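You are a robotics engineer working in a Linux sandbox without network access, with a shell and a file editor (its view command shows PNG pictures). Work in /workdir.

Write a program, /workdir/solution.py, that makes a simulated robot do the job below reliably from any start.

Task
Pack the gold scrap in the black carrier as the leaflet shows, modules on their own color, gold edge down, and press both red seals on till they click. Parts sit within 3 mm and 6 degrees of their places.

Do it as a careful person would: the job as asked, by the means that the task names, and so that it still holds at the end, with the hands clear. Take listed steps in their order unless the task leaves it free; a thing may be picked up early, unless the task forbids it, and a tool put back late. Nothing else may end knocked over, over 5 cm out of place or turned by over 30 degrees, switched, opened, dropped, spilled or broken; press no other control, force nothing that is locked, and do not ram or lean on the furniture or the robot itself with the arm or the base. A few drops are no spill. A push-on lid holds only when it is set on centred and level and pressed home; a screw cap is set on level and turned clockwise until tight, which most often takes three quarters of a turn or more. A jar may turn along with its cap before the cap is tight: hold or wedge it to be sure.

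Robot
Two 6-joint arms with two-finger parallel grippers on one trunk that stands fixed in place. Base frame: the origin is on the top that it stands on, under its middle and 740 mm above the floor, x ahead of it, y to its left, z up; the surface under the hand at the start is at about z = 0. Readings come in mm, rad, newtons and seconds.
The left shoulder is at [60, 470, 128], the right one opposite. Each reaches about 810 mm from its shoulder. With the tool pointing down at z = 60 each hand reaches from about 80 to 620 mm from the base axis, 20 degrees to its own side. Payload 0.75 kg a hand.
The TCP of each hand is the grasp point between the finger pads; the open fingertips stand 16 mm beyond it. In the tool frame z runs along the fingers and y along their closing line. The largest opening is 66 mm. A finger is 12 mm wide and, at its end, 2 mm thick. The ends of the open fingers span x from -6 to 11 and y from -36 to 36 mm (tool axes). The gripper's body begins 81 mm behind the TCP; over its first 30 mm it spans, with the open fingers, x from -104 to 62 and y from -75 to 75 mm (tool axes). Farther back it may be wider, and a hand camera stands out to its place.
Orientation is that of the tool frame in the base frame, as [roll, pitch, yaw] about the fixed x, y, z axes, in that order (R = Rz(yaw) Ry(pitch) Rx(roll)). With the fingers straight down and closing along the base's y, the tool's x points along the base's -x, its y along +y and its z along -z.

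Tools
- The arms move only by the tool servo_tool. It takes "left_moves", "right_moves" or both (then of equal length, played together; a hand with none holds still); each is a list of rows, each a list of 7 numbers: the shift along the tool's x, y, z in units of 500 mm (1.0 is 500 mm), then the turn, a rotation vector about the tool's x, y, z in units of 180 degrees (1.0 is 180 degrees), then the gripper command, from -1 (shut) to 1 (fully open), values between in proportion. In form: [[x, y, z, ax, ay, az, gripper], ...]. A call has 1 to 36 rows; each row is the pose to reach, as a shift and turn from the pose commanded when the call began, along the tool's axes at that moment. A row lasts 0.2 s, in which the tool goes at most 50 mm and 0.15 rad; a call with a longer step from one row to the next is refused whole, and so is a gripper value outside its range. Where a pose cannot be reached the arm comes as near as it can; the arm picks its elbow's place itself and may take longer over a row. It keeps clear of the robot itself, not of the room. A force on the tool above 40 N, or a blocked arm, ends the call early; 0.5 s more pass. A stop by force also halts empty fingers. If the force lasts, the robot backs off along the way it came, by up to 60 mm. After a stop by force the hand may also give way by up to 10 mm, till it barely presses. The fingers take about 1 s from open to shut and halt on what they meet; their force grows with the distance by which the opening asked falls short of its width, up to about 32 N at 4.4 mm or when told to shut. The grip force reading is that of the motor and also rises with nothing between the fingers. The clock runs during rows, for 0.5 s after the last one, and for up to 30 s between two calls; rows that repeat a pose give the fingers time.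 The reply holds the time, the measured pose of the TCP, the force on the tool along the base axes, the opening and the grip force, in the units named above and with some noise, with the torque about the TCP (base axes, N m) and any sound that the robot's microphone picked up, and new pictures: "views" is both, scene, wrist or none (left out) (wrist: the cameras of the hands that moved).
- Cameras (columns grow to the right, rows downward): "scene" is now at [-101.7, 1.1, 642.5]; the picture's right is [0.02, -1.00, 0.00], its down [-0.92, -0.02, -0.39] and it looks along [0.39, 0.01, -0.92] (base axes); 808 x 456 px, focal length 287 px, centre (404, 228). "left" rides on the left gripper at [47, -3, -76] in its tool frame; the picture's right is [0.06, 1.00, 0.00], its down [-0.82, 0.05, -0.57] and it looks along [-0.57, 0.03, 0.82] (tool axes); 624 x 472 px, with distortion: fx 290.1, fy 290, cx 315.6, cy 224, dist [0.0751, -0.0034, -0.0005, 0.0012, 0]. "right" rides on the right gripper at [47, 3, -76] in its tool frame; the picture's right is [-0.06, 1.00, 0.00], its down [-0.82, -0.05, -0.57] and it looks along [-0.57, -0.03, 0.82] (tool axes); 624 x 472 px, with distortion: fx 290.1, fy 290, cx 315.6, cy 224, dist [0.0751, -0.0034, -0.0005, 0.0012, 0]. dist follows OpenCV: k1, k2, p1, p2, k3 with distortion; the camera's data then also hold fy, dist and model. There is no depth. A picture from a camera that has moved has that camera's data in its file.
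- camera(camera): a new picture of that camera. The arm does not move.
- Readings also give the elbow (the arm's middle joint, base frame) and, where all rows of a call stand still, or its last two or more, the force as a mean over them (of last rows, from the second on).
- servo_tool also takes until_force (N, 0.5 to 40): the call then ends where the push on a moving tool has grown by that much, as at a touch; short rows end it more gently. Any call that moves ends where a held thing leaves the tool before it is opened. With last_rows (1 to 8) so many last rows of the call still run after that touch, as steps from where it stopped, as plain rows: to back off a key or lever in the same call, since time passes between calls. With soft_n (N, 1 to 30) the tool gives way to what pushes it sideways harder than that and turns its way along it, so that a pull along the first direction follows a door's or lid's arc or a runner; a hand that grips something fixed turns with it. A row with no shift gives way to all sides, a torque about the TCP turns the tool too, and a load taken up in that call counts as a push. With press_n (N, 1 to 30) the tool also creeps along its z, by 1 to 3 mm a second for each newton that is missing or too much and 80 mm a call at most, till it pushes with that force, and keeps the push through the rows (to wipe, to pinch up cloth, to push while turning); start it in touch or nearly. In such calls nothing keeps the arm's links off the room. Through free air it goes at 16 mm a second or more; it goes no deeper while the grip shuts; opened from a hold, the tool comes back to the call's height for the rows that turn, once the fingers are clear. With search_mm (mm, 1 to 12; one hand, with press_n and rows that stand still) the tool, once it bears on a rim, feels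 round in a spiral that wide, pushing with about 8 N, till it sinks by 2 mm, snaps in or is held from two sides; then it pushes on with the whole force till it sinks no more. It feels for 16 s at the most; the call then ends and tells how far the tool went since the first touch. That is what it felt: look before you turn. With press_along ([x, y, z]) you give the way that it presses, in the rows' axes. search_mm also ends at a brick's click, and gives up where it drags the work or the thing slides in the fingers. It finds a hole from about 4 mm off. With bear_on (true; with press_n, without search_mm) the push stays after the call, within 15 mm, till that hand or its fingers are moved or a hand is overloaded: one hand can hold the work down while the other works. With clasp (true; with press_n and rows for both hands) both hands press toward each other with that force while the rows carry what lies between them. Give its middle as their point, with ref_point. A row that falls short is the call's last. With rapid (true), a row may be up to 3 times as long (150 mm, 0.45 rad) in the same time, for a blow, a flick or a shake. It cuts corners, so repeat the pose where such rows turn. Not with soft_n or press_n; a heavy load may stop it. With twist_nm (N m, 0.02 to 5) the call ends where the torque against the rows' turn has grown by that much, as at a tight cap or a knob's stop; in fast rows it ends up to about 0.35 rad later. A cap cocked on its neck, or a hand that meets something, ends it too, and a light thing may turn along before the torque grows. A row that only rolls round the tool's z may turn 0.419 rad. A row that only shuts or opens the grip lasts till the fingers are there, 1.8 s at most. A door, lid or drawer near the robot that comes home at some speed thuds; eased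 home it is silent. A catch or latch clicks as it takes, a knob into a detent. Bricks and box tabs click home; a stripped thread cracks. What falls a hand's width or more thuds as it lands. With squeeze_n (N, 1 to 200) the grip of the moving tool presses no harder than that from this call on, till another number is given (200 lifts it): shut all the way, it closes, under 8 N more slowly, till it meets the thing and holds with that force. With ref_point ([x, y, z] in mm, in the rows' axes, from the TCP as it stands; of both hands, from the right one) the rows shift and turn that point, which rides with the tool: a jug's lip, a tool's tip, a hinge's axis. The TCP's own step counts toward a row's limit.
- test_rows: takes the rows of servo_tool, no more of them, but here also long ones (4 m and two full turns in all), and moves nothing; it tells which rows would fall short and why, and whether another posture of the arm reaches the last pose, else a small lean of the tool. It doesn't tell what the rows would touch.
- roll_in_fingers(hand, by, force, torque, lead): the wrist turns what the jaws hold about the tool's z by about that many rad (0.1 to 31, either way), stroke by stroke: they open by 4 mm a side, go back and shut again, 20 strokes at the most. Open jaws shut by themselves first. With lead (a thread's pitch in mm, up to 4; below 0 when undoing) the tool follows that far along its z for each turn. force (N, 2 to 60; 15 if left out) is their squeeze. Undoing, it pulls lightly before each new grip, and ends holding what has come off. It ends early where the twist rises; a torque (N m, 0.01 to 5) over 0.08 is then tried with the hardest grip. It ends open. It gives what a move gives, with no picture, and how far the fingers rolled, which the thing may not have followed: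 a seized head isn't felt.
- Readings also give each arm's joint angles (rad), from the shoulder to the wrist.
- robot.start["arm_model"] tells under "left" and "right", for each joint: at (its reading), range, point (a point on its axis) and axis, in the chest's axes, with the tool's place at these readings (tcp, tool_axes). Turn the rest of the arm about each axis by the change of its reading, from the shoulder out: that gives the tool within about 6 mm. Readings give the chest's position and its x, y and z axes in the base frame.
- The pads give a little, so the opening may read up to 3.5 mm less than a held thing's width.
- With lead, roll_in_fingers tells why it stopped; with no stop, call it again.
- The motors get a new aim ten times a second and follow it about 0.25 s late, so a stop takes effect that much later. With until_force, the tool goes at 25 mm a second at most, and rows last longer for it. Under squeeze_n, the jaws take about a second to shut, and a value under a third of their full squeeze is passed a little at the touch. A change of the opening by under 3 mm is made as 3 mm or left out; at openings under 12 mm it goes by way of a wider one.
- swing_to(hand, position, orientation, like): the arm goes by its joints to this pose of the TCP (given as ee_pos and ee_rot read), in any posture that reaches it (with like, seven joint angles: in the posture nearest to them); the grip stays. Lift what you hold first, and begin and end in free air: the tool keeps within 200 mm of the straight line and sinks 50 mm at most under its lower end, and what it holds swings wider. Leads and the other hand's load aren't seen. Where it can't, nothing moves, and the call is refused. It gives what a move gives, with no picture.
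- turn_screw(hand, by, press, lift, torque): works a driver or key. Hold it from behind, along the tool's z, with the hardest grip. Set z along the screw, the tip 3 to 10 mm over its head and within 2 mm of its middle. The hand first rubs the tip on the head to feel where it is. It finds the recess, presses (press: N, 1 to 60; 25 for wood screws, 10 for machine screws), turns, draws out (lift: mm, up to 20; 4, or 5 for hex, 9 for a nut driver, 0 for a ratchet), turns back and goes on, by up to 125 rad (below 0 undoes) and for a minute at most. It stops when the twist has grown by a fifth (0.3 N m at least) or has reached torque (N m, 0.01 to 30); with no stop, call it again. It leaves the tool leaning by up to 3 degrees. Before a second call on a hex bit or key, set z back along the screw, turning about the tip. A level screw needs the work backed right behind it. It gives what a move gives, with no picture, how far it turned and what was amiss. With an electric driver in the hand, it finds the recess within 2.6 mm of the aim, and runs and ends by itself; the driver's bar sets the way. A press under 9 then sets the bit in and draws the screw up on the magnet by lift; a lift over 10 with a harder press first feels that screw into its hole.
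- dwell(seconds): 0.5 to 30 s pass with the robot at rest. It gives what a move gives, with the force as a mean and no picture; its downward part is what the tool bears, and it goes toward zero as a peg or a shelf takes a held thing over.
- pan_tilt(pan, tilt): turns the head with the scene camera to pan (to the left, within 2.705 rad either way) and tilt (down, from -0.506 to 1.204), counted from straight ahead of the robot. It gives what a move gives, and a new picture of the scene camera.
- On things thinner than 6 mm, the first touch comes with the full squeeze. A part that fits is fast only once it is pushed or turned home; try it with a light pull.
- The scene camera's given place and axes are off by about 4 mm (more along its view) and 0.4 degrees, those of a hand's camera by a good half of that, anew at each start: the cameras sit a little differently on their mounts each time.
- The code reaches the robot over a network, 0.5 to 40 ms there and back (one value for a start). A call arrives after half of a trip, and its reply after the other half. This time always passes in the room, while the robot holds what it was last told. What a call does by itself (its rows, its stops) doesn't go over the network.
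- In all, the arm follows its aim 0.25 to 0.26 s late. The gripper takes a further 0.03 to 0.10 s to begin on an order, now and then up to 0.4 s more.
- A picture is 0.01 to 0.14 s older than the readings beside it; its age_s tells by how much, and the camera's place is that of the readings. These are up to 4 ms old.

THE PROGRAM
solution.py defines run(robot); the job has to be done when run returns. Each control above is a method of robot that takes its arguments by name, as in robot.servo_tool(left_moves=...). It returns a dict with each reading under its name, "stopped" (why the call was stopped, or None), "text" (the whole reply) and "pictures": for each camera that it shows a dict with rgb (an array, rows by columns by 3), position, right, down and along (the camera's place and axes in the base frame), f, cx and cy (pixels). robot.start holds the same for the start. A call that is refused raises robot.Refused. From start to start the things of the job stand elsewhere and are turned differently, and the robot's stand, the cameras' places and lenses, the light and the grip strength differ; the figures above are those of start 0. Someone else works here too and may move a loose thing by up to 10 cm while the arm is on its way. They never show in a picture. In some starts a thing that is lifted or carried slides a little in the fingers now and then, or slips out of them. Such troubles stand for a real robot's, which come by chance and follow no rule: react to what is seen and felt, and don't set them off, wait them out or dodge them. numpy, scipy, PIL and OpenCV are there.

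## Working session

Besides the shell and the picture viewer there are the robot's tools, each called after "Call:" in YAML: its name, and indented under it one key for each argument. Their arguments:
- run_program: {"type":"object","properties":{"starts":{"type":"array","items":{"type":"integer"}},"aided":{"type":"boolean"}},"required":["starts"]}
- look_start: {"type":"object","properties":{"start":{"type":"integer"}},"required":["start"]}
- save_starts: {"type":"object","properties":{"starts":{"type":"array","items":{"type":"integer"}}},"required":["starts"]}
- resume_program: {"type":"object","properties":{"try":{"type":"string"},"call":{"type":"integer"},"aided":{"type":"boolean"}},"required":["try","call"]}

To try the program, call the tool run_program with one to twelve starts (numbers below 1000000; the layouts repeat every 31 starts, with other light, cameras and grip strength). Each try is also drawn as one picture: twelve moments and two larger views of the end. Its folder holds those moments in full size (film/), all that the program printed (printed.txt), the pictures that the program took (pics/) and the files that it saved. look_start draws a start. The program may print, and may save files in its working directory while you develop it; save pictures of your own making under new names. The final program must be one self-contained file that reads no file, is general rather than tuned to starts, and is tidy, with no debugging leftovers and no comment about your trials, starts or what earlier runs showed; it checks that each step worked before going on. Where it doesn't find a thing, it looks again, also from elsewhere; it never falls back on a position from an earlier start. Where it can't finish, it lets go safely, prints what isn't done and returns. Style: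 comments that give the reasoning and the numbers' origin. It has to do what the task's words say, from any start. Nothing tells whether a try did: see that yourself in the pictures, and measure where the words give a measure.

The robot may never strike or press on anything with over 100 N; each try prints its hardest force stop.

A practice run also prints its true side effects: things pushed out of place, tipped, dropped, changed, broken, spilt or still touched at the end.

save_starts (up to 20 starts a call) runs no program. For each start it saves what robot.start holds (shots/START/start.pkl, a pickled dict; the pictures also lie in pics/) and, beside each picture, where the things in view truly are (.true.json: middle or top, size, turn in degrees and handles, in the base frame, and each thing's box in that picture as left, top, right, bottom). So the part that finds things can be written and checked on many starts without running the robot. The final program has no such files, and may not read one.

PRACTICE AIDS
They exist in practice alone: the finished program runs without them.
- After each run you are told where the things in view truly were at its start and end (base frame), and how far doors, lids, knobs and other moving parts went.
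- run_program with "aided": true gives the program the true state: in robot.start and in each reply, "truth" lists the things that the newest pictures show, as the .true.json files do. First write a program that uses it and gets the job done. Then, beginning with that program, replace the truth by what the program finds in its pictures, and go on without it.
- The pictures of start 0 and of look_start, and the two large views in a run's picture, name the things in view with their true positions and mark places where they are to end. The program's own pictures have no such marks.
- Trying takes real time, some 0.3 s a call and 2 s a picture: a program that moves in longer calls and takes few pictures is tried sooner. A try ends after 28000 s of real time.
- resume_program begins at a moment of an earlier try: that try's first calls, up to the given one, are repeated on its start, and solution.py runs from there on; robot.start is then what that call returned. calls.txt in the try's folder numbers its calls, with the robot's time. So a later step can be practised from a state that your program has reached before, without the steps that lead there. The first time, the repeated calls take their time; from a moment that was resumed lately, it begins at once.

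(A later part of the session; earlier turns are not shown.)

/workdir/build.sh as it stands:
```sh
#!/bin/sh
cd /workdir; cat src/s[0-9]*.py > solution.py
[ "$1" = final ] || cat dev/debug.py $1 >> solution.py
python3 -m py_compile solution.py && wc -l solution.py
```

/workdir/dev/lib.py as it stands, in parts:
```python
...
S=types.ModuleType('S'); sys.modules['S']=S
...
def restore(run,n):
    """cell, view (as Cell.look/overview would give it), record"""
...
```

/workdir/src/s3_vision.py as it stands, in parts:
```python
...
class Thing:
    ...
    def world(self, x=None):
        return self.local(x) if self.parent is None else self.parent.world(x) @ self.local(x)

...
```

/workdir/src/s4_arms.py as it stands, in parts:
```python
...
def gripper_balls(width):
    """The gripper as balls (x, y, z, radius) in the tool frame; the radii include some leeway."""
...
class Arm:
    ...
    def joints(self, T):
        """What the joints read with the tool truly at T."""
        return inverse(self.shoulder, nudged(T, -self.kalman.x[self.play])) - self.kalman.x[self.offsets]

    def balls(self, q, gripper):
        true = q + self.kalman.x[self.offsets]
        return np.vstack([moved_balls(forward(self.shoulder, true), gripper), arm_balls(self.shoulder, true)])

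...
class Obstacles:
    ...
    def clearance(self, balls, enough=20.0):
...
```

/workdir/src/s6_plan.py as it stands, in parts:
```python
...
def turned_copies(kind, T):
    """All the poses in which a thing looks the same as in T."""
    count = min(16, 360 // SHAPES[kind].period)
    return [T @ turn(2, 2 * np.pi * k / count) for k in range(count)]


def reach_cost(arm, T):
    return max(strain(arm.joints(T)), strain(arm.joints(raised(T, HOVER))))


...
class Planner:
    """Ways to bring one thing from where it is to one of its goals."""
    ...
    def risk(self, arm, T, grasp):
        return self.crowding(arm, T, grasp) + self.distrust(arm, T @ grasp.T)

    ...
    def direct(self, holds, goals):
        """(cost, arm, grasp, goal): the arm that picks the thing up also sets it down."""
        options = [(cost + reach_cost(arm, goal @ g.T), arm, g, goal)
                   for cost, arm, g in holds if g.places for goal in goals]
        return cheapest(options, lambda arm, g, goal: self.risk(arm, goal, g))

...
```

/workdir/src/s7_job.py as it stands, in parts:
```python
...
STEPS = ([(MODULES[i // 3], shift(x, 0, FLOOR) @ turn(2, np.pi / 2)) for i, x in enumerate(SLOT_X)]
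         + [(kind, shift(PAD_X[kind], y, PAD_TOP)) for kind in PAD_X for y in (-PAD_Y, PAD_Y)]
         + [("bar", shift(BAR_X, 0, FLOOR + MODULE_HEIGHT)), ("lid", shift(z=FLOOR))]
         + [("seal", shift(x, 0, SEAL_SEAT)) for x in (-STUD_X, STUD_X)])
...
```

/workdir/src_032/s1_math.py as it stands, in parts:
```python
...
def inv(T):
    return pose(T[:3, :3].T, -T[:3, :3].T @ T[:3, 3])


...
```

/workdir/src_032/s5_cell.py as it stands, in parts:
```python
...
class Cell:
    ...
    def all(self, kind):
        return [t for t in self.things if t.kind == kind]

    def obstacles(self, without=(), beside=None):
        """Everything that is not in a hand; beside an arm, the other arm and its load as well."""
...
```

```bash
cd /workdir/dev; cat > t33.py <<'E'
from lib import *
for n in (177,179,183):
    c,v,d=restore('033_start125',n); t=c.all('large chip')[1]; seat=S.STEPS[6][1]
    p=S.Planner(c,t); goals=S.turned_copies(t.kind,c.carrier.world()@seat)
    b=p.direct(p.holds,goals)
    print(n,b[0],b[1].side,np.degrees(np.arccos(-b[2].T[2,2])),b[2].opening,(S.inv(c.carrier.world())@b[3]@b[2].T).round(2))
    arm,g=b[1],b[2]
    for G in goals:
        q=arm.joints(G@g.T)
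        print('  ',S.reach_cost(arm,G@g.T),[round(p.obstacles.clearance(arm.balls(q,S.gripper_balls(w))),1) for w in (g.opening,g.width)],p.risk(arm,G,g))
    print('actual', (S.inv(c.carrier.world())@c.arms[0].world()).round(2))
E
python3 t33.py; sed -n 668,720p ../runs/033_start125/log.txt | cut -c1-220
```

```text
177 0.6401325216407001 left 19.999999999999993 60.0 [[ -0.94   0.    -0.34  56.29]
 [  0.     1.     0.   -38.  ]
 [  0.34   0.    -0.94  30.37]
 [  0.     0.     0.     1.  ]]
   0.0 [np.float64(-3.2), np.float64(-3.2)] inf
   0.0 [np.float64(-3.0), np.float64(-2.7)] inf
   0.3298678589757541 [np.float64(2.5), np.float64(3.8)] 1.0380109414452465
   0.0 [np.float64(6.5), np.float64(4.8)] 0.0
actual [[  -0.69   -0.17    0.7  -104.97]
 [  -0.13    0.99    0.11  -16.23]
 [  -0.71   -0.01   -0.7    96.23]
 [   0.      0.      0.      1.  ]]
179 0.0 left 19.999999999999993 60.0 [[ -0.94   0.    -0.34  56.29]
 [  0.     1.     0.   -38.  ]
 [  0.34  -0.    -0.94  30.37]
 [  0.     0.     0.     1.  ]]
   0.0 [np.float64(-2.6), np.float64(-2.6)] 45.851137628614715
   0.0 [np.float64(-1.7), np.float64(-1.9)] 40.103606239350356
   0.35370384871090055 [np.float64(1.9), np.float64(2.4)] 1.4281932304468063
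   0.0 [np.float64(6.5), np.float64(6.1)] 0.0
actual [[  -0.15    0.99   -0.04 -242.66]
 [   0.93    0.16    0.34  145.57]
 [   0.34    0.01   -0.94   80.25]
 [   0.      0.      0.      1.  ]]
183 0.7644827763650628 left 20.354359392693674 60.0 [[ -0.94   0.    -0.35  56.89]
 [  0.     1.     0.   -38.03]
 [  0.35   0.    -0.94  26.68]
 [  0.     0.     0.     1.  ]]
   0.0 [np.float64(-3.5), np.float64(-3.5)] inf
   0.0 [np.float64(-1.8), np.float64(-1.7)] 40.73713615973289
   0.3827058160796267 [np.float64(-0.5), np.float64(-0.2)] 32.5756334311492
   0.0 [np.float64(3.0), np.float64(3.0)] 0.7644827763650628
actual [[  0.93  -0.02   0.36  41.32]
 [ -0.02  -1.    -0.   -36.6 ]
 [  0.36  -0.    -0.93  30.96]
 [  0.     0.     0.     1.  ]]
 691.6 #424 PACK large chip1 [ 48.  -38.   13.4] yaw 0.0 tilt 0.0
 691.6 #424   plan direct 174 0.6
 691.6 #424 take left large chip1 G([0. 0. 3.] z [-0.   -0.34 -0.94] x [-0.   -0.94  0.34]) [-0.  0.  1.]
 704.7 #428   look 178 left
 704.7 #428    ok   large chip1 93/108e2.9s1.2 94/108e3.0s0.3 [385.6 -22.4  15.1] yaw 0.1 tilt 0.2  ERR [ 3.5  4.6 -0.9] true yaw -90.0 tilt 0
 705.8 #429   grip l 60 -> 60.2 F 0.0
 708.4 #430   approach l miss [-0.49  0.81 -3.09  6.05  2.75  9.69] lead [-3. -6.  0. -2. -6. -3.] q2 1.14
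 711.1 #431   approach l miss [-0.53 -0.96 -0.09 -0.94 -1.5  -9.58] lead [-1. -9. -4. -7. -3.  9.] q2 1.14
 713.5 #433   grip l 0 -> 48.0 F 20.1
 715.2 #435   look 179 left
 715.2 #435    ok   large chip1 71/94e2.1s0.8 71/94e2.1s0.7 [381.7 -22.3  66.8] yaw -0.1 tilt 0.7 nudge [ 0.04  0.04 -0.18  0.17  0.37 -0.12] ERR [ 2.7  4.8 -1.2] true yaw -90.0 tilt 1
 715.2 #435 insert left [ 48.  -38.   13.4] yaw 90.0 tilt 0.0
 715.2 #435 park right
 733.2 #442   look 180 left
 733.2 #442    ok   carrier0 137/141e6.9s1.4 [166.6 170.   -0. ] yaw 170.5 tilt 0.1  ERR [ 2.6  4.  -0. ] true yaw 170.0 tilt 0
 733.2 #442    ok   large chip1 72/94e2.2s1.2 69/94e1.9s0.7 [125.7 213.9  66.2] yaw -99.4 tilt 1.0 nudge [ 0.01  0.   -0.08  0.18 -0.14 -0.17] ERR [ 2.6  3.9 -0.8] true yaw 171.0 tilt 1
 736.2 #443   approach l miss [  2.12  -1.61   1.8  -13.48  -6.96   5.52] lead [ -1. -10.  -2.  -6.  -4.   4.] q2 2.20
 736.2 #444   look 181 left
 736.2 #444    ok   carrier0 92/101e6.1s1.3 92/101e6.1s1.1 [166.6 170.   -0. ] yaw 170.4 tilt 0.1  ERR [ 2.6  4.  -0. ] true yaw 170.0 tilt 0
 736.2 #444    ok   large chip1 68/94e1.8s0.6 71/94e2.0s0.6 [128.5 213.3  31.2] yaw -99.1 tilt 1.0 nudge [-0.02 -0.01 -0.06  0.16 -0.29 -0.19] ERR [ 2.4  4.4 -0.8] true yaw 171.0 tilt 1
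 739.5 #445   approach l miss [-0.84 -0.14  0.42  5.02 -1.81 -4.47] lead [-5. -2. -2. -4.  3.  2.] q2 2.21
 739.5 #446   look 182 left
 739.5 #446    ok   carrier0 86/94e6.0s0.5 85/94e6.0s0.4 [166.6 170.   -0. ] yaw 170.4 tilt 0.1  ERR [ 2.6  4.  -0. ] true yaw 170.0 tilt 0
 739.5 #446    ok   large chip1 66/94e1.5s0.5 71/94e1.9s0.5 [125.3 215.3  23.2] yaw -99.7 tilt 0.3 nudge [-0.01 -0.02 -0.04  0.15 -0.49 -0.21] ERR [ 2.3  4.3 -0.8] true yaw 170.0 tilt 1
 741.4 #448   look 183 left
 741.4 #448    ok   carrier0 85/92e6.4s0.2 85/92e6.4s0.2 [166.6 169.9  -0. ] yaw 170.4 tilt 0.1  ERR [ 2.6  3.9 -0. ] true yaw 170.0 tilt 0
 741.4 #448    ok   large chip1 63/94e1.3s0.4 67/94e1.6s0.4 [123.1 214.5  17.9] yaw -100.3 tilt 0.5 nudge [-0.05 -0.02 -0.05  0.14 -0.67 -0.22] ERR [ 2.2  3.6 -1.1] true yaw 170.0 tilt 0
 741.4 #448   misfit [-2.4 -0.8  4.5] z [4.7 4.4 4.2 4.6] F [-0.7, 6.0, 19.5] w 48.0 aim-q [ 2.5  0.9 -5.4]
 741.4 #448   approach l miss [ -2.47  -0.95  -0.     0.    -0.   -13.2 ] lead [-2. -3. -0. -7.  0.  5.] q2 2.21
 743.1 #449   approach-try
 746.4 #451   look 184 left
 746.4 #451    ok   carrier0 86/92e6.6s0.2 [166.5 169.8  -0. ] yaw 170.4 tilt 0.1  ERR [ 2.5  3.8 -0. ] true yaw 170.0 tilt 0
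 746.4 #451    ok   large chip1 63/94e1.2s0.4 66/94e1.5s0.4 [123.  212.4  18.3] yaw -100.0 tilt 1.0 nudge [ 0.01 -0.03 -0.11  0.11 -0.7  -0.23] ERR [ 2.1  3.4 -0.7] true yaw 170.0 tilt 1
 746.4 #451   misfit [-2.5 -2.9  4.8] z [5.4 5.  4.3 4.7] F [-2.3, 3.8, 20.0] w 48.0 aim-q [ 2.5  2.9 -5.9]
 746.4 #451   approach l miss [-2.54 -2.99  0.   -0.    0.   -6.23] lead [ 3. -3.  1. -8. -0.  4.] q2 2.21
 747.9 #452   approach-try
 751.2 #454   look 185 left
 751.2 #454    ok   carrier0 88/92e6.7s0.2 [166.4 169.8  -0. ] yaw 170.3 tilt 0.1  ERR [ 2.5  3.8 -0. ] true yaw 170.0 tilt 0
 751.2 #454    ok   large chip1 64/94e1.4s0.4 71/94e2.0s0.4 [123.1 214.   18.3] yaw -100.1 tilt 1.3 nudge [ 0.04 -0.09 -0.19  0.03 -0.35 -0.23] ERR [ 2.2  4.  -0.7] true yaw 170.0 tilt 1
 751.2 #454   misfit [-2.3 -1.3  4.8] z [5.6 4.8 4.1 4.9] F [-1.9, 2.8, 20.8] w 48.0 aim-q [ 2.3  1.2 -5.7]
 751.2 #454   approach l miss [-2.4  -1.43 -0.   -0.   -0.   -7.07] lead [10. -6.  4. -7. -0.  7.] q2 2.22
 752.8 #455   approach-try
 756.1 #457   look 186 left
 756.1 #457    ok   carrier0 81/90e6.3s0.4 81/90e6.4s0.3 [166.3 169.9  -0. ] yaw 170.3 tilt 0.1  ERR [ 2.3  3.9 -0. ] true yaw 170.0 tilt 0
 756.1 #457    ok   large chip1 66/94e1.7s0.4 66/94e1.7s0.4 [123.5 214.6  18.4] yaw -100.0 tilt 1.0 nudge [ 0.04 -0.1  -0.17 -0.02 -0.46 -0.22] ERR [ 2.5  3.6 -0.6] true yaw 170.0 tilt 1
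 756.1 #457   misfit [-1.9 -0.8  4.9] z [5.5 5.1 4.4 4.8] F [-4.9, 4.1, 17.5] w 48.0 aim-q [ 1.9  0.6 -5.9]
 756.1 #457   approach l miss [-1.9  -0.85  0.   -0.   -0.   -6.1 ] lead [15. -6.  5. -6. -0.  9.] q2 2.22
 757.7 #458   approach-try
 761.1 #459    !! servo_tool stopped in row 14 (left hand): the force on the tool passed its limit at 47 N (the readings are from after the stop); the commanded pose is now the measured one []
 761.1 #459 TROUBLE the left arm was stopped: stopped in row 14 (left hand): the force on the tool passed its limit at 47 N (the readings are from after the stop); the commanded pose is now the measured one
 761.1 #459 regroup
 762.7 #460 PACK large chip1 [ 48.  -38.   13.4] yaw 0.0 tilt 0.0
 762.7 #460   plan direct 1 0.9
```

```bash
cd /workdir; ./build.sh; python3 -c "import solution" && echo ok
```

```text
2344 solution.py
ok
```

Call:
run_program:
  starts: [125,26,119,128,139,129,100,131,132,133,134,135]
  aided: true

```text
start 125: the program ran to its end; ended at 1120 s after 631 calls; force stops 0; side effects: none; picture: runs/034_start125/film.png
truly, at the start (base frame, mm): shipping carrier middle [165.0, 169.0, 26.0], turned 171.0 degrees; memory module middle [235.0, -81.0, 23.0], turned -90.0 degrees; memory module middle [235.0, -159.0, 23.0], turned -90.0 degrees; memory module middle [235.0, -107.0, 23.0], turned -90.0 degrees; memory module middle [235.0, -185.0, 23.0], turned -90.0 degrees; memory module middle [235.0, -55.0, 23.0], turned -90.0 degrees; memory module middle [235.0, -133.0, 23.0], turned -90.0 degrees; large ceramic chip middle [382.0, -27.0, 20.0], turned -90.0 degrees; large ceramic chip middle [380.0, -165.0, 20.0], turned -90.0 degrees; small ceramic chip middle [378.0, -100.0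, 20.0], turned -86.0 degrees; small ceramic chip middle [384.0, -228.0, 20.0], turned -82.0 degrees; keeper bar middle [383.0, 200.0, 8.0], turned -90.0 degrees; carrier lid middle [384.0, 552.0, 37.0], turned -26.0 degrees; press seal middle [275.0, 8.0, 9.0], turned -83.0 degrees; press seal middle [379.0, 84.0, 9.0], turned 77.0 degrees; packing leaflet middle [569.0, 170.0, 133.0], turned -90.0 degrees
truly, at the end (base frame, mm): shipping carrier middle [165.0, 169.0, 26.0], turned 171.0 degrees; memory module middle [263.0, 154.0, 23.0], turned -9.0 degrees; memory module middle [224.0, 159.0, 23.0], turned -8.0 degrees; memory module middle [244.0, 157.0, 23.0], turned -9.0 degrees; memory module middle [165.0, 169.0, 23.0], turned -9.0 degrees; memory module middle [204.0, 162.0, 23.0], turned -9.0 degrees; memory module middle [185.0, 166.0, 23.0], turned 171.0 degrees; large ceramic chip middle [122.0, 213.0, 18.0], turned -9.0 degrees; large ceramic chip middle [112.0, 137.0, 18.0], turned -9.0 degrees; small ceramic chip middle [72.0, 218.0, 21.0], turned -9.0 degrees; small ceramic chip middle [60.0, 145.0, 18.0], turned 171.0 degrees; keeper bar middle [215.0, 161.0, 46.0], turned -9.0 degrees; carrier lid middle [165.0, 168.0, 45.0], turned 171.0 degrees; press seal middle [14.0, 191.0, 22.0], turned -92.0 degrees; press seal middle [315.0, 146.0, 22.0], turned -113.0 degrees
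the right arm was stopped: stopped in row 5 (right hand): the held thing left the tool; the commanded pose is now the measured one
the green module has slipped out
the large chip does not sit right
Packed and sealed.

start 26: the program ran to its end; ended at 1045 s after 565 calls; force stops 0; side effects: none; picture: runs/034_start26/film.png
truly, at the start (base frame, mm): shipping carrier middle [201.0, 31.0, 26.0], turned -92.0 degrees; memory module middle [235.0, -181.0, 23.0], turned -90.0 degrees; memory module middle [235.0, -259.0, 23.0], turned -90.0 degrees; memory module middle [235.0, -207.0, 23.0], turned -90.0 degrees; memory module middle [235.0, -285.0, 23.0], turned -90.0 degrees; memory module middle [235.0, -155.0, 23.0], turned -90.0 degrees; memory module middle [235.0, -233.0, 23.0], turned -90.0 degrees; large ceramic chip middle [378.0, -127.0, 20.0], turned -89.0 degrees; large ceramic chip middle [380.0, -265.0, 20.0], turned -90.0 degrees; small ceramic chip middle [377.0, -194.0, 20.0], turned -97.0 degrees; small ceramic chip middle [380.0, -330.0, 20.0], turned -90.0 degrees; keeper bar middle [385.0, 178.0, 8.0], turned 115.0 degrees; carrier lid middle [327.0, 402.0, 37.0], turned -9.0 degrees; press seal middle [341.0, 28.0, 9.0], turned 41.0 degrees; press seal middle [485.0, -175.0, 9.0], turned -20.0 degrees; packing leaflet middle [569.0, 70.0, 133.0], turned -90.0 degrees
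truly, at the end (base frame, mm): shipping carrier middle [202.0, 31.0, 26.0], turned -92.0 degrees; memory module middle [206.0, 131.0, 23.0], turned -92.0 degrees; memory module middle [204.0, 91.0, 23.0], turned 87.0 degrees; memory module middle [205.0, 111.0, 23.0], turned 88.0 degrees; memory module middle [201.0, 31.0, 23.0], turned -92.0 degrees; memory module middle [203.0, 72.0, 23.0], turned 88.0 degrees; memory module middle [202.0, 52.0, 23.0], turned -93.0 degrees; large ceramic chip middle [162.0, -16.0, 18.0], turned -2.0 degrees; large ceramic chip middle [238.0, -19.0, 18.0], turned 178.0 degrees; small ceramic chip middle [159.0, -66.0, 18.0], turned -92.0 degrees; small ceramic chip middle [236.0, -70.0, 18.0], turned 178.0 degrees; keeper bar middle [204.0, 82.0, 46.0], turned 87.0 degrees; carrier lid middle [201.0, 32.0, 45.0], turned -92.0 degrees; press seal middle [208.0, 183.0, 22.0], turned -54.0 degrees; press seal middle [195.0, -121.0, 22.0], turned 1.0 degrees; dead circuit board middle [600.0, -490.0, 8.0], turned -85.0 degrees
the blue module does not go down into its place
Packed and sealed.

start 119: the program ran to its end; ended at 1060 s after 577 calls; force stops 0; side effects: none; picture: runs/034_start119/film.png
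truly, at the start (base frame, mm): shipping carrier middle [201.0, 31.0, 26.0], turned -92.0 degrees; memory module middle [235.0, -181.0, 23.0], turned -90.0 degrees; memory module middle [235.0, -259.0, 23.0], turned -90.0 degrees; memory module middle [235.0, -207.0, 23.0], turned -90.0 degrees; memory module middle [235.0, -285.0, 23.0], turned -90.0 degrees; memory module middle [235.0, -155.0, 23.0], turned -90.0 degrees; memory module middle [235.0, -233.0, 23.0], turned -90.0 degrees; large ceramic chip middle [378.0, -127.0, 20.0], turned -89.0 degrees; large ceramic chip middle [380.0, -265.0, 20.0], turned -90.0 degrees; small ceramic chip middle [377.0, -194.0, 20.0], turned -97.0 degrees; small ceramic chip middle [380.0, -330.0, 20.0], turned -90.0 degrees; keeper bar middle [385.0, 178.0, 8.0], turned 115.0 degrees; carrier lid middle [327.0, 402.0, 37.0], turned -9.0 degrees; press seal middle [341.0, 28.0, 9.0], turned 41.0 degrees; press seal middle [485.0, -175.0, 9.0], turned -20.0 degrees; packing leaflet middle [569.0, 70.0, 133.0], turned -90.0 degrees
truly, at the end (base frame, mm): shipping carrier middle [202.0, 32.0, 26.0], turned -93.0 degrees; memory module middle [207.0, 131.0, 23.0], turned -93.0 degrees; memory module middle [204.0, 92.0, 23.0], turned 87.0 degrees; memory module middle [205.0, 112.0, 23.0], turned 87.0 degrees; memory module middle [202.0, 32.0, 23.0], turned -93.0 degrees; memory module middle [204.0, 72.0, 23.0], turned -93.0 degrees; memory module middle [203.0, 52.0, 23.0], turned -93.0 degrees; large ceramic chip middle [162.0, -14.0, 18.0], turned -2.0 degrees; large ceramic chip middle [238.0, -18.0, 18.0], turned -3.0 degrees; small ceramic chip middle [161.0, -66.0, 18.0], turned -3.0 degrees; small ceramic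 chip middle [236.0, -68.0, 18.0], turned 87.0 degrees; keeper bar middle [204.0, 82.0, 46.0], turned -92.0 degrees; carrier lid middle [203.0, 32.0, 45.0], turned -93.0 degrees; press seal middle [209.0, 184.0, 22.0], turned -56.0 degrees; press seal middle [196.0, -120.0, 22.0], turned 0.0 degrees; dead circuit board middle [600.0, -490.0, 8.0], turned -85.0 degrees
the carrier is not where it was
Packed and sealed.

start 128: the program ran to its end; ended at 1046 s after 554 calls; force stops 0; side effects: none; picture: runs/034_start128/film.png
truly, at the start (base frame, mm): shipping carrier middle [204.0, 29.0, 26.0], turned -89.0 degrees; memory module middle [185.0, -231.0, 23.0], turned -90.0 degrees; memory module middle [185.0, -309.0, 23.0], turned -90.0 degrees; memory module middle [185.0, -257.0, 23.0], turned -90.0 degrees; memory module middle [185.0, -335.0, 23.0], turned -90.0 degrees; memory module middle [185.0, -205.0, 23.0], turned -90.0 degrees; memory module middle [185.0, -283.0, 23.0], turned -90.0 degrees; large ceramic chip middle [330.0, -170.0, 20.0], turned -90.0 degrees; large ceramic chip middle [330.0, -315.0, 20.0], turned -90.0 degrees; small ceramic chip middle [335.0, -245.0, 20.0], turned -107.0 degrees; small ceramic chip middle [331.0, -378.0, 20.0], turned -78.0 degrees; keeper bar middle [357.0, 54.0, 8.0], turned -75.0 degrees; carrier lid middle [381.0, 409.0, 37.0], turned 90.0 degrees; press seal middle [53.0, -140.0, 9.0], turned 151.0 degrees; press seal middle [275.0, -316.0, 9.0], turned 166.0 degrees; packing leaflet middle [502.0, -41.0, 133.0], turned -88.0 degrees
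truly, at the end (base frame, mm): shipping carrier middle [205.0, 29.0, 26.0], turned -90.0 degrees; memory module middle [204.0, 128.0, 23.0], turned -90.0 degrees; memory module middle [204.0, 89.0, 23.0], turned 90.0 degrees; memory module middle [204.0, 108.0, 23.0], turned -90.0 degrees; memory module middle [205.0, 29.0, 23.0], turned 91.0 degrees; memory module middle [204.0, 69.0, 23.0], turned -90.0 degrees; memory module middle [204.0, 49.0, 23.0], turned 90.0 degrees; large ceramic chip middle [167.0, -20.0, 18.0], turned 0.0 degrees; large ceramic chip middle [243.0, -19.0, 18.0], turned -179.0 degrees; small ceramic chip middle [168.0, -70.0, 18.0], turned -179.0 degrees; small ceramic chip middle [244.0, -69.0, 18.0], turned 91.0 degrees; keeper bar middle [205.0, 78.0, 46.0], turned -89.0 degrees; carrier lid middle [205.0, 29.0, 45.0], turned 91.0 degrees; press seal middle [204.0, 181.0, 22.0], turned -22.0 degrees; press seal middle [206.0, -123.0, 22.0], turned 74.0 degrees; dead circuit board middle [550.0, -540.0, 8.0], turned -85.0 degrees
Packed and sealed.

start 139: the program ran to its end; ended at 1073 s after 664 calls; force stops 0; side effects: none; picture: runs/034_start139/film.png
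truly, at the start (base frame, mm): shipping carrier middle [265.0, -73.0, 26.0], turned 81.0 degrees; memory module middle [285.0, -331.0, 23.0], turned -90.0 degrees; memory module middle [285.0, -409.0, 23.0], turned -90.0 degrees; memory module middle [285.0, -357.0, 23.0], turned -90.0 degrees; memory module middle [285.0, -435.0, 23.0], turned -90.0 degrees; memory module middle [285.0, -305.0, 23.0], turned -90.0 degrees; memory module middle [285.0, -383.0, 23.0], turned -90.0 degrees; large ceramic chip middle [430.0, -270.0, 20.0], turned -90.0 degrees; large ceramic chip middle [430.0, -415.0, 20.0], turned -90.0 degrees; small ceramic chip middle [430.0, -345.0, 20.0], turned -90.0 degrees; small ceramic chip middle [430.0, -480.0, 20.0], turned -90.0 degrees; keeper bar middle [411.0, -36.0, 8.0], turned 79.0 degrees; carrier lid middle [196.0, 276.0, 37.0], turned -175.0 degrees; press seal middle [474.0, -131.0, 9.0], turned 68.0 degrees; press seal middle [477.0, -35.0, 9.0], turned -117.0 degrees; hank of wire middle [671.0, -469.0, 6.0], turned -43.0 degrees
truly, at the end (base frame, mm): shipping carrier middle [266.0, -74.0, 26.0], turned 82.0 degrees; memory module middle [252.0, -173.0, 23.0], turned 82.0 degrees; memory module middle [257.0, -133.0, 23.0], turned -98.0 degrees; memory module middle [255.0, -154.0, 23.0], turned -98.0 degrees; memory module middle [266.0, -75.0, 23.0], turned -98.0 degrees; memory module middle [260.0, -114.0, 23.0], turned -98.0 degrees; memory module middle [264.0, -94.0, 23.0], turned -98.0 degrees; large ceramic chip middle [310.0, -33.0, 18.0], turned -8.0 degrees; large ceramic chip middle [235.0, -22.0, 18.0], turned -8.0 degrees; small ceramic chip middle [317.0, 18.0, 18.0], turned 81.0 degrees; small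 ceramic chip middle [243.0, 29.0, 18.0], turned 82.0 degrees; keeper bar middle [260.0, -123.0, 46.0], turned 82.0 degrees; carrier lid middle [266.0, -75.0, 45.0], turned -99.0 degrees; press seal middle [244.0, -225.0, 22.0], turned 153.0 degrees; press seal middle [288.0, 76.0, 22.0], turned -171.0 degrees
the green module does not go down into its place
Packed and sealed.

start 129: the program ran to its end; ended at 3849 s after 1361 calls; force stops 0; side effects: none; picture: runs/034_start129/film.png
truly, at the start (base frame, mm): shipping carrier middle [182.0, 106.0, 26.0], turned -85.0 degrees; memory module middle [285.0, -131.0, 23.0], turned -90.0 degrees; memory module middle [285.0, -209.0, 23.0], turned -90.0 degrees; memory module middle [285.0, -157.0, 23.0], turned -90.0 degrees; memory module middle [285.0, -235.0, 23.0], turned -90.0 degrees; memory module middle [285.0, -105.0, 23.0], turned -90.0 degrees; memory module middle [285.0, -183.0, 23.0], turned -90.0 degrees; large ceramic chip middle [430.0, -70.0, 20.0], turned -90.0 degrees; large ceramic chip middle [431.0, -213.0, 20.0], turned -86.0 degrees; small ceramic chip middle [425.0, -149.0, 20.0], turned -84.0 degrees; small ceramic chip middle [425.0, -278.0, 20.0], turned -79.0 degrees; keeper bar middle [417.0, 198.0, 8.0], turned -65.0 degrees; carrier lid middle [412.0, 425.0, 37.0], turned -1.0 degrees; press seal middle [452.0, 67.0, 9.0], turned -155.0 degrees; press seal middle [485.0, 8.0, 9.0], turned -45.0 degrees; packing leaflet middle [613.0, 101.0, 133.0], turned -89.0 degrees
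truly, at the end (base frame, mm): shipping carrier middle [245.0, 95.0, 26.0], turned -87.0 degrees; memory module middle [239.0, 195.0, 23.0], turned -87.0 degrees; memory module middle [242.0, 154.0, 23.0], turned 93.0 degrees; memory module middle [241.0, 174.0, 23.0], turned -87.0 degrees; memory module middle [245.0, 95.0, 23.0], turned -87.0 degrees; memory module middle [243.0, 135.0, 23.0], turned 93.0 degrees; memory module middle [244.0, 114.0, 23.0], turned 93.0 degrees; large ceramic chip middle [209.0, 45.0, 18.0], turned 3.0 degrees; large ceramic chip middle [286.0, 49.0, 18.0], turned -87.0 degrees; small ceramic chip middle [97.0, -160.0, 18.0], turned 90.0 degrees; small ceramic chip middle [425.0, -278.0, 20.0], turned -79.0 degrees; keeper bar middle [417.0, 198.0, 8.0], turned -65.0 degrees; carrier lid middle [412.0, 425.0, 37.0], turned -1.0 degrees; press seal middle [452.0, 67.0, 9.0], turned -155.0 degrees; press seal middle [485.0, 8.0, 9.0], turned -45.0 degrees
the carrier is not where it was
the right arm was stopped: stopped in row 8 (right hand): the held thing left the tool; the commanded pose is now the measured one
the large chip has slipped out
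the large chip is not where it was
the small chip is not where it was
the small chip is not where it was
the small chip is not where it was
the small chip is not where it was
the small chip is nowhere to be seen
the small chip is nowhere to be seen
the small chip is not where it was
the small chip is not where it was
the small chip is nowhere to be seen
the small chip is nowhere to be seen
the small chip is nowhere to be seen
the small chip is nowhere to be seen
Not done: small chip, small chip, bar, lid, seal, seal

start 100: the program ran to its end; ended at 1007 s after 585 calls; force stops 0; side effects: none; picture: runs/034_start100/film.png
truly, at the start (base frame, mm): shipping carrier middle [232.0, 19.0, 26.0], turned 98.0 degrees; memory module middle [285.0, -231.0, 23.0], turned -90.0 degrees; memory module middle [285.0, -309.0, 23.0], turned -90.0 degrees; memory module middle [285.0, -257.0, 23.0], turned -90.0 degrees; memory module middle [285.0, -335.0, 23.0], turned -90.0 degrees; memory module middle [285.0, -205.0, 23.0], turned -90.0 degrees; memory module middle [285.0, -283.0, 23.0], turned -90.0 degrees; large ceramic chip middle [430.0, -170.0, 20.0], turned -90.0 degrees; large ceramic chip middle [430.0, -314.0, 20.0], turned -87.0 degrees; small ceramic chip middle [432.0, -227.0, 17.0], turned -96.0 degrees; small ceramic chip middle [425.0, -385.0, 20.0], turned -95.0 degrees; keeper bar middle [417.0, 117.0, 8.0], turned 77.0 degrees; carrier lid middle [328.0, 314.0, 37.0], turned -174.0 degrees; press seal middle [372.0, -7.0, 9.0], turned 89.0 degrees; press seal middle [368.0, -91.0, 9.0], turned 87.0 degrees; packing leaflet middle [619.0, 20.0, 133.0], turned -90.0 degrees
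truly, at the end (base frame, mm): shipping carrier middle [233.0, 19.0, 26.0], turned 98.0 degrees; memory module middle [247.0, -80.0, 23.0], turned 98.0 degrees; memory module middle [241.0, -41.0, 23.0], turned -82.0 degrees; memory module middle [244.0, -60.0, 23.0], turned 98.0 degrees; memory module middle [232.0, 18.0, 23.0], turned -82.0 degrees; memory module middle [238.0, -21.0, 23.0], turned -82.0 degrees; memory module middle [236.0, 0.0, 23.0], turned 98.0 degrees; large ceramic chip middle [263.0, 72.0, 18.0], turned -82.0 degrees; large ceramic chip middle [188.0, 61.0, 18.0], turned -172.0 degrees; small ceramic chip middle [256.0, 121.0, 18.0], turned -82.0 degrees; small ceramic chip middle [181.0, 112.0, 18.0], turned 98.0 degrees; keeper bar middle [240.0, -30.0, 46.0], turned -83.0 degrees; carrier lid middle [232.0, 18.0, 45.0], turned 98.0 degrees; press seal middle [211.0, 169.0, 22.0], turned 97.0 degrees; press seal middle [254.0, -132.0, 22.0], turned -1.0 degrees
the small chip does not go down into its place
the seal does not go down into its place
Packed and sealed.

start 131: the program ran to its end; ended at 919 s after 553 calls; force stops 0; side effects: none; picture: runs/034_start131/film.png
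truly, at the start (base frame, mm): shipping carrier middle [232.0, 19.0, 26.0], turned 98.0 degrees; memory module middle [285.0, -231.0, 23.0], turned -90.0 degrees; memory module middle [285.0, -309.0, 23.0], turned -90.0 degrees; memory module middle [285.0, -257.0, 23.0], turned -90.0 degrees; memory module middle [285.0, -335.0, 23.0], turned -90.0 degrees; memory module middle [285.0, -205.0, 23.0], turned -90.0 degrees; memory module middle [285.0, -283.0, 23.0], turned -90.0 degrees; large ceramic chip middle [430.0, -170.0, 20.0], turned -90.0 degrees; large ceramic chip middle [430.0, -314.0, 20.0], turned -87.0 degrees; small ceramic chip middle [432.0, -227.0, 17.0], turned -96.0 degrees; small ceramic chip middle [425.0, -385.0, 20.0], turned -95.0 degrees; keeper bar middle [417.0, 117.0, 8.0], turned 77.0 degrees; carrier lid middle [328.0, 314.0, 37.0], turned -174.0 degrees; press seal middle [372.0, -7.0, 9.0], turned 89.0 degrees; press seal middle [368.0, -91.0, 9.0], turned 87.0 degrees; packing leaflet middle [619.0, 20.0, 133.0], turned -90.0 degrees
truly, at the end (base frame, mm): shipping carrier middle [232.0, 18.0, 26.0], turned 98.0 degrees; memory module middle [246.0, -82.0, 23.0], turned 98.0 degrees; memory module middle [241.0, -42.0, 23.0], turned 98.0 degrees; memory module middle [243.0, -62.0, 23.0], turned 98.0 degrees; memory module middle [232.0, 17.0, 23.0], turned -82.0 degrees; memory module middle [237.0, -22.0, 23.0], turned -82.0 degrees; memory module middle [235.0, -2.0, 23.0], turned 98.0 degrees; large ceramic chip middle [263.0, 70.0, 18.0], turned -82.0 degrees; large ceramic chip middle [188.0, 60.0, 18.0], turned -172.0 degrees; small ceramic chip middle [255.0, 120.0, 18.0], turned -82.0 degrees; small ceramic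 chip middle [180.0, 110.0, 18.0], turned -172.0 degrees; keeper bar middle [240.0, -31.0, 46.0], turned -82.0 degrees; carrier lid middle [232.0, 17.0, 45.0], turned 98.0 degrees; press seal middle [211.0, 168.0, 22.0], turned 97.0 degrees; press seal middle [253.0, -133.0, 22.0], turned 4.0 degrees
the right arm was stopped: stopped in row 5 (right hand): the held thing left the tool; the commanded pose is now the measured one
the green module has slipped out
the seal does not go down into its place
Packed and sealed.

start 132: the program ran to its end; ended at 1011 s after 568 calls; force stops 0; side effects: none; picture: runs/034_start132/film.png
truly, at the start (base frame, mm): shipping carrier middle [197.0, 30.0, 26.0], turned -102.0 degrees; memory module middle [285.0, -231.0, 23.0], turned -90.0 degrees; memory module middle [285.0, -309.0, 23.0], turned -90.0 degrees; memory module middle [285.0, -257.0, 23.0], turned -90.0 degrees; memory module middle [285.0, -335.0, 23.0], turned -90.0 degrees; memory module middle [285.0, -205.0, 23.0], turned -90.0 degrees; memory module middle [285.0, -283.0, 23.0], turned -90.0 degrees; large ceramic chip middle [435.0, -172.0, 20.0], turned -94.0 degrees; large ceramic chip middle [425.0, -312.0, 20.0], turned -92.0 degrees; small ceramic chip middle [430.0, -245.0, 20.0], turned -90.0 degrees; small ceramic chip middle [436.0, -383.0, 20.0], turned -78.0 degrees; keeper bar middle [379.0, 119.0, 8.0], turned -76.0 degrees; carrier lid middle [330.0, 382.0, 37.0], turned -169.0 degrees; press seal middle [451.0, 3.0, 9.0], turned -109.0 degrees; press seal middle [632.0, -241.0, 9.0], turned -82.0 degrees; packing leaflet middle [619.0, 20.0, 133.0], turned -90.0 degrees
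truly, at the end (base frame, mm): shipping carrier middle [199.0, 30.0, 26.0], turned -102.0 degrees; memory module middle [220.0, 128.0, 23.0], turned -102.0 degrees; memory module middle [211.0, 89.0, 23.0], turned -102.0 degrees; memory module middle [216.0, 108.0, 23.0], turned 78.0 degrees; memory module middle [198.0, 30.0, 23.0], turned -102.0 degrees; memory module middle [206.0, 70.0, 23.0], turned -102.0 degrees; memory module middle [203.0, 50.0, 23.0], turned -102.0 degrees; large ceramic chip middle [152.0, -10.0, 18.0], turned -12.0 degrees; large ceramic chip middle [226.0, -25.0, 18.0], turned -12.0 degrees; small ceramic chip middle [141.0, -60.0, 18.0], turned 168.0 degrees; small ceramic chip middle [215.0, -75.0, 18.0], turned -12.0 degrees; keeper bar middle [210.0, 80.0, 46.0], turned -102.0 degrees; carrier lid middle [198.0, 30.0, 45.0], turned 78.0 degrees; press seal middle [230.0, 179.0, 22.0], turned -143.0 degrees; press seal middle [167.0, -119.0, 22.0], turned -25.0 degrees
Packed and sealed.

start 133: the program ran to its end; ended at 1068 s after 606 calls; force stops 0; side effects: none; picture: runs/034_start133/film.png
truly, at the start (base frame, mm): shipping carrier middle [299.0, -55.0, 26.0], turned -93.0 degrees; memory module middle [285.0, -331.0, 23.0], turned -90.0 degrees; memory module middle [285.0, -409.0, 23.0], turned -90.0 degrees; memory module middle [285.0, -357.0, 23.0], turned -90.0 degrees; memory module middle [285.0, -435.0, 23.0], turned -90.0 degrees; memory module middle [285.0, -305.0, 23.0], turned -90.0 degrees; memory module middle [285.0, -383.0, 23.0], turned -90.0 degrees; large ceramic chip middle [427.0, -270.0, 20.0], turned -92.0 degrees; large ceramic chip middle [431.0, -417.0, 20.0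], turned -87.0 degrees; small ceramic chip middle [427.0, -350.0, 20.0], turned -90.0 degrees; small ceramic chip middle [430.0, -480.0, 20.0], turned -90.0 degrees; keeper bar middle [429.0, 34.0, 8.0], turned 90.0 degrees; carrier lid middle [259.0, 339.0, 37.0], turned 87.0 degrees; press seal middle [436.0, -189.0, 9.0], turned -29.0 degrees; press seal middle [527.0, -319.0, 9.0], turned -13.0 degrees; packing leaflet middle [588.0, -44.0, 133.0], turned -84.0 degrees
truly, at the end (base frame, mm): shipping carrier middle [298.0, -54.0, 26.0], turned -92.0 degrees; memory module middle [303.0, 45.0, 23.0], turned 88.0 degrees; memory module middle [300.0, 5.0, 23.0], turned -92.0 degrees; memory module middle [301.0, 25.0, 23.0], turned 88.0 degrees; memory module middle [299.0, -54.0, 23.0], turned 87.0 degrees; memory module middle [300.0, -15.0, 23.0], turned -93.0 degrees; memory module middle [299.0, -35.0, 23.0], turned 88.0 degrees; large ceramic chip middle [258.0, -100.0, 18.0], turned 177.0 degrees; large ceramic chip middle [334.0, -105.0, 18.0], turned 178.0 degrees; small ceramic chip middle [256.0, -151.0, 18.0], turned 87.0 degrees; small ceramic chip middle [333.0, -154.0, 18.0], turned 88.0 degrees; keeper bar middle [300.0, -5.0, 46.0], turned 88.0 degrees; carrier lid middle [298.0, -54.0, 45.0], turned -92.0 degrees; press seal middle [305.0, 97.0, 22.0], turned -54.0 degrees; press seal middle [292.0, -206.0, 22.0], turned 70.0 degrees
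the fingers missed the seal
Packed and sealed.

start 134: the program ran to its end; ended at 1504 s after 769 calls; force stops 0; side effects: none; picture: runs/034_start134/film.png
truly, at the start (base frame, mm): shipping carrier middle [290.0, 16.0, 26.0], turned -92.0 degrees; memory module middle [285.0, -231.0, 23.0], turned -90.0 degrees; memory module middle [285.0, -309.0, 23.0], turned -90.0 degrees; memory module middle [285.0, -257.0, 23.0], turned -90.0 degrees; memory module middle [285.0, -335.0, 23.0], turned -90.0 degrees; memory module middle [285.0, -205.0, 23.0], turned -90.0 degrees; memory module middle [285.0, -283.0, 23.0], turned -90.0 degrees; large ceramic chip middle [429.0, -173.0, 20.0], turned -96.0 degrees; large ceramic chip middle [429.0, -320.0, 20.0], turned -83.0 degrees; small ceramic chip middle [430.0, -245.0, 20.0], turned -90.0 degrees; small ceramic chip middle [430.0, -380.0, 20.0], turned -90.0 degrees; keeper bar middle [456.0, 108.0, 8.0], turned -88.0 degrees; carrier lid middle [348.0, 428.0, 37.0], turned 23.0 degrees; press seal middle [479.0, -18.0, 9.0], turned -62.0 degrees; press seal middle [584.0, -292.0, 9.0], turned -10.0 degrees; packing leaflet middle [610.0, -23.0, 133.0], turned -91.0 degrees
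truly, at the end (base frame, mm): shipping carrier middle [246.0, 91.0, 26.0], turned -93.0 degrees; memory module middle [252.0, 190.0, 23.0], turned -93.0 degrees; memory module middle [249.0, 151.0, 23.0], turned -94.0 degrees; memory module middle [250.0, 171.0, 23.0], turned 87.0 degrees; memory module middle [245.0, 91.0, 23.0], turned 87.0 degrees; memory module middle [248.0, 131.0, 23.0], turned 87.0 degrees; memory module middle [247.0, 111.0, 23.0], turned -94.0 degrees; large ceramic chip middle [205.0, 45.0, 18.0], turned -3.0 degrees; large ceramic chip middle [280.0, 40.0, 18.0], turned -3.0 degrees; small ceramic chip middle [202.0, -5.0, 18.0], turned 87.0 degrees; small ceramic chip middle [278.0, -10.0, 18.0], turned 177.0 degrees; keeper bar middle [249.0, 141.0, 46.0], turned -93.0 degrees; carrier lid middle [245.0, 92.0, 45.0], turned -93.0 degrees; press seal middle [254.0, 243.0, 22.0], turned -135.0 degrees; press seal middle [237.0, -61.0, 22.0], turned 31.0 degrees
the carrier is not where it was
the blue module does not go down into its place
the blue module does not go down into its place
the blue module does not go down into its place
the seal does not go down into its place
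Packed and sealed.

start 135: the program ran to its end; ended at 977 s after 558 calls; force stops 0; side effects: none; picture: runs/034_start135/film.png
truly, at the start (base frame, mm): shipping carrier middle [278.0, -66.0, 26.0], turned -96.0 degrees; memory module middle [285.0, -331.0, 23.0], turned -90.0 degrees; memory module middle [285.0, -409.0, 23.0], turned -90.0 degrees; memory module middle [285.0, -357.0, 23.0], turned -90.0 degrees; memory module middle [285.0, -435.0, 23.0], turned -90.0 degrees; memory module middle [285.0, -305.0, 23.0], turned -90.0 degrees; memory module middle [285.0, -383.0, 23.0], turned -90.0 degrees; large ceramic chip middle [430.0, -270.0, 20.0], turned -90.0 degrees; large ceramic chip middle [430.0, -415.0, 20.0], turned -90.0 degrees; small ceramic chip middle [430.0, -345.0, 20.0], turned -90.0 degrees; small ceramic chip middle [423.0, -475.0, 20.0], turned -100.0 degrees; keeper bar middle [412.0, -43.0, 8.0], turned 98.0 degrees; carrier lid middle [305.0, 256.0, 37.0], turned 17.0 degrees; press seal middle [498.0, -212.0, 9.0], turned 29.0 degrees; press seal middle [345.0, -274.0, 9.0], turned -71.0 degrees; packing leaflet middle [619.0, -80.0, 133.0], turned -90.0 degrees
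truly, at the end (base frame, mm): shipping carrier middle [279.0, -66.0, 26.0], turned -96.0 degrees; memory module middle [288.0, 34.0, 23.0], turned 85.0 degrees; memory module middle [284.0, -7.0, 23.0], turned -96.0 degrees; memory module middle [286.0, 14.0, 23.0], turned 84.0 degrees; memory module middle [279.0, -66.0, 23.0], turned 85.0 degrees; memory module middle [282.0, -26.0, 23.0], turned -96.0 degrees; memory module middle [281.0, -45.0, 23.0], turned -96.0 degrees; large ceramic chip middle [237.0, -110.0, 18.0], turned -5.0 degrees; large ceramic chip middle [311.0, -117.0, 18.0], turned 174.0 degrees; small ceramic chip middle [232.0, -160.0, 18.0], turned 174.0 degrees; small ceramic chip middle [307.0, -168.0, 18.0], turned 84.0 degrees; keeper bar middle [284.0, -17.0, 46.0], turned 84.0 degrees; carrier lid middle [278.0, -66.0, 45.0], turned 84.0 degrees; press seal middle [294.0, 86.0, 22.0], turned -78.0 degrees; press seal middle [264.0, -217.0, 22.0], turned 127.0 degrees
Packed and sealed.
```

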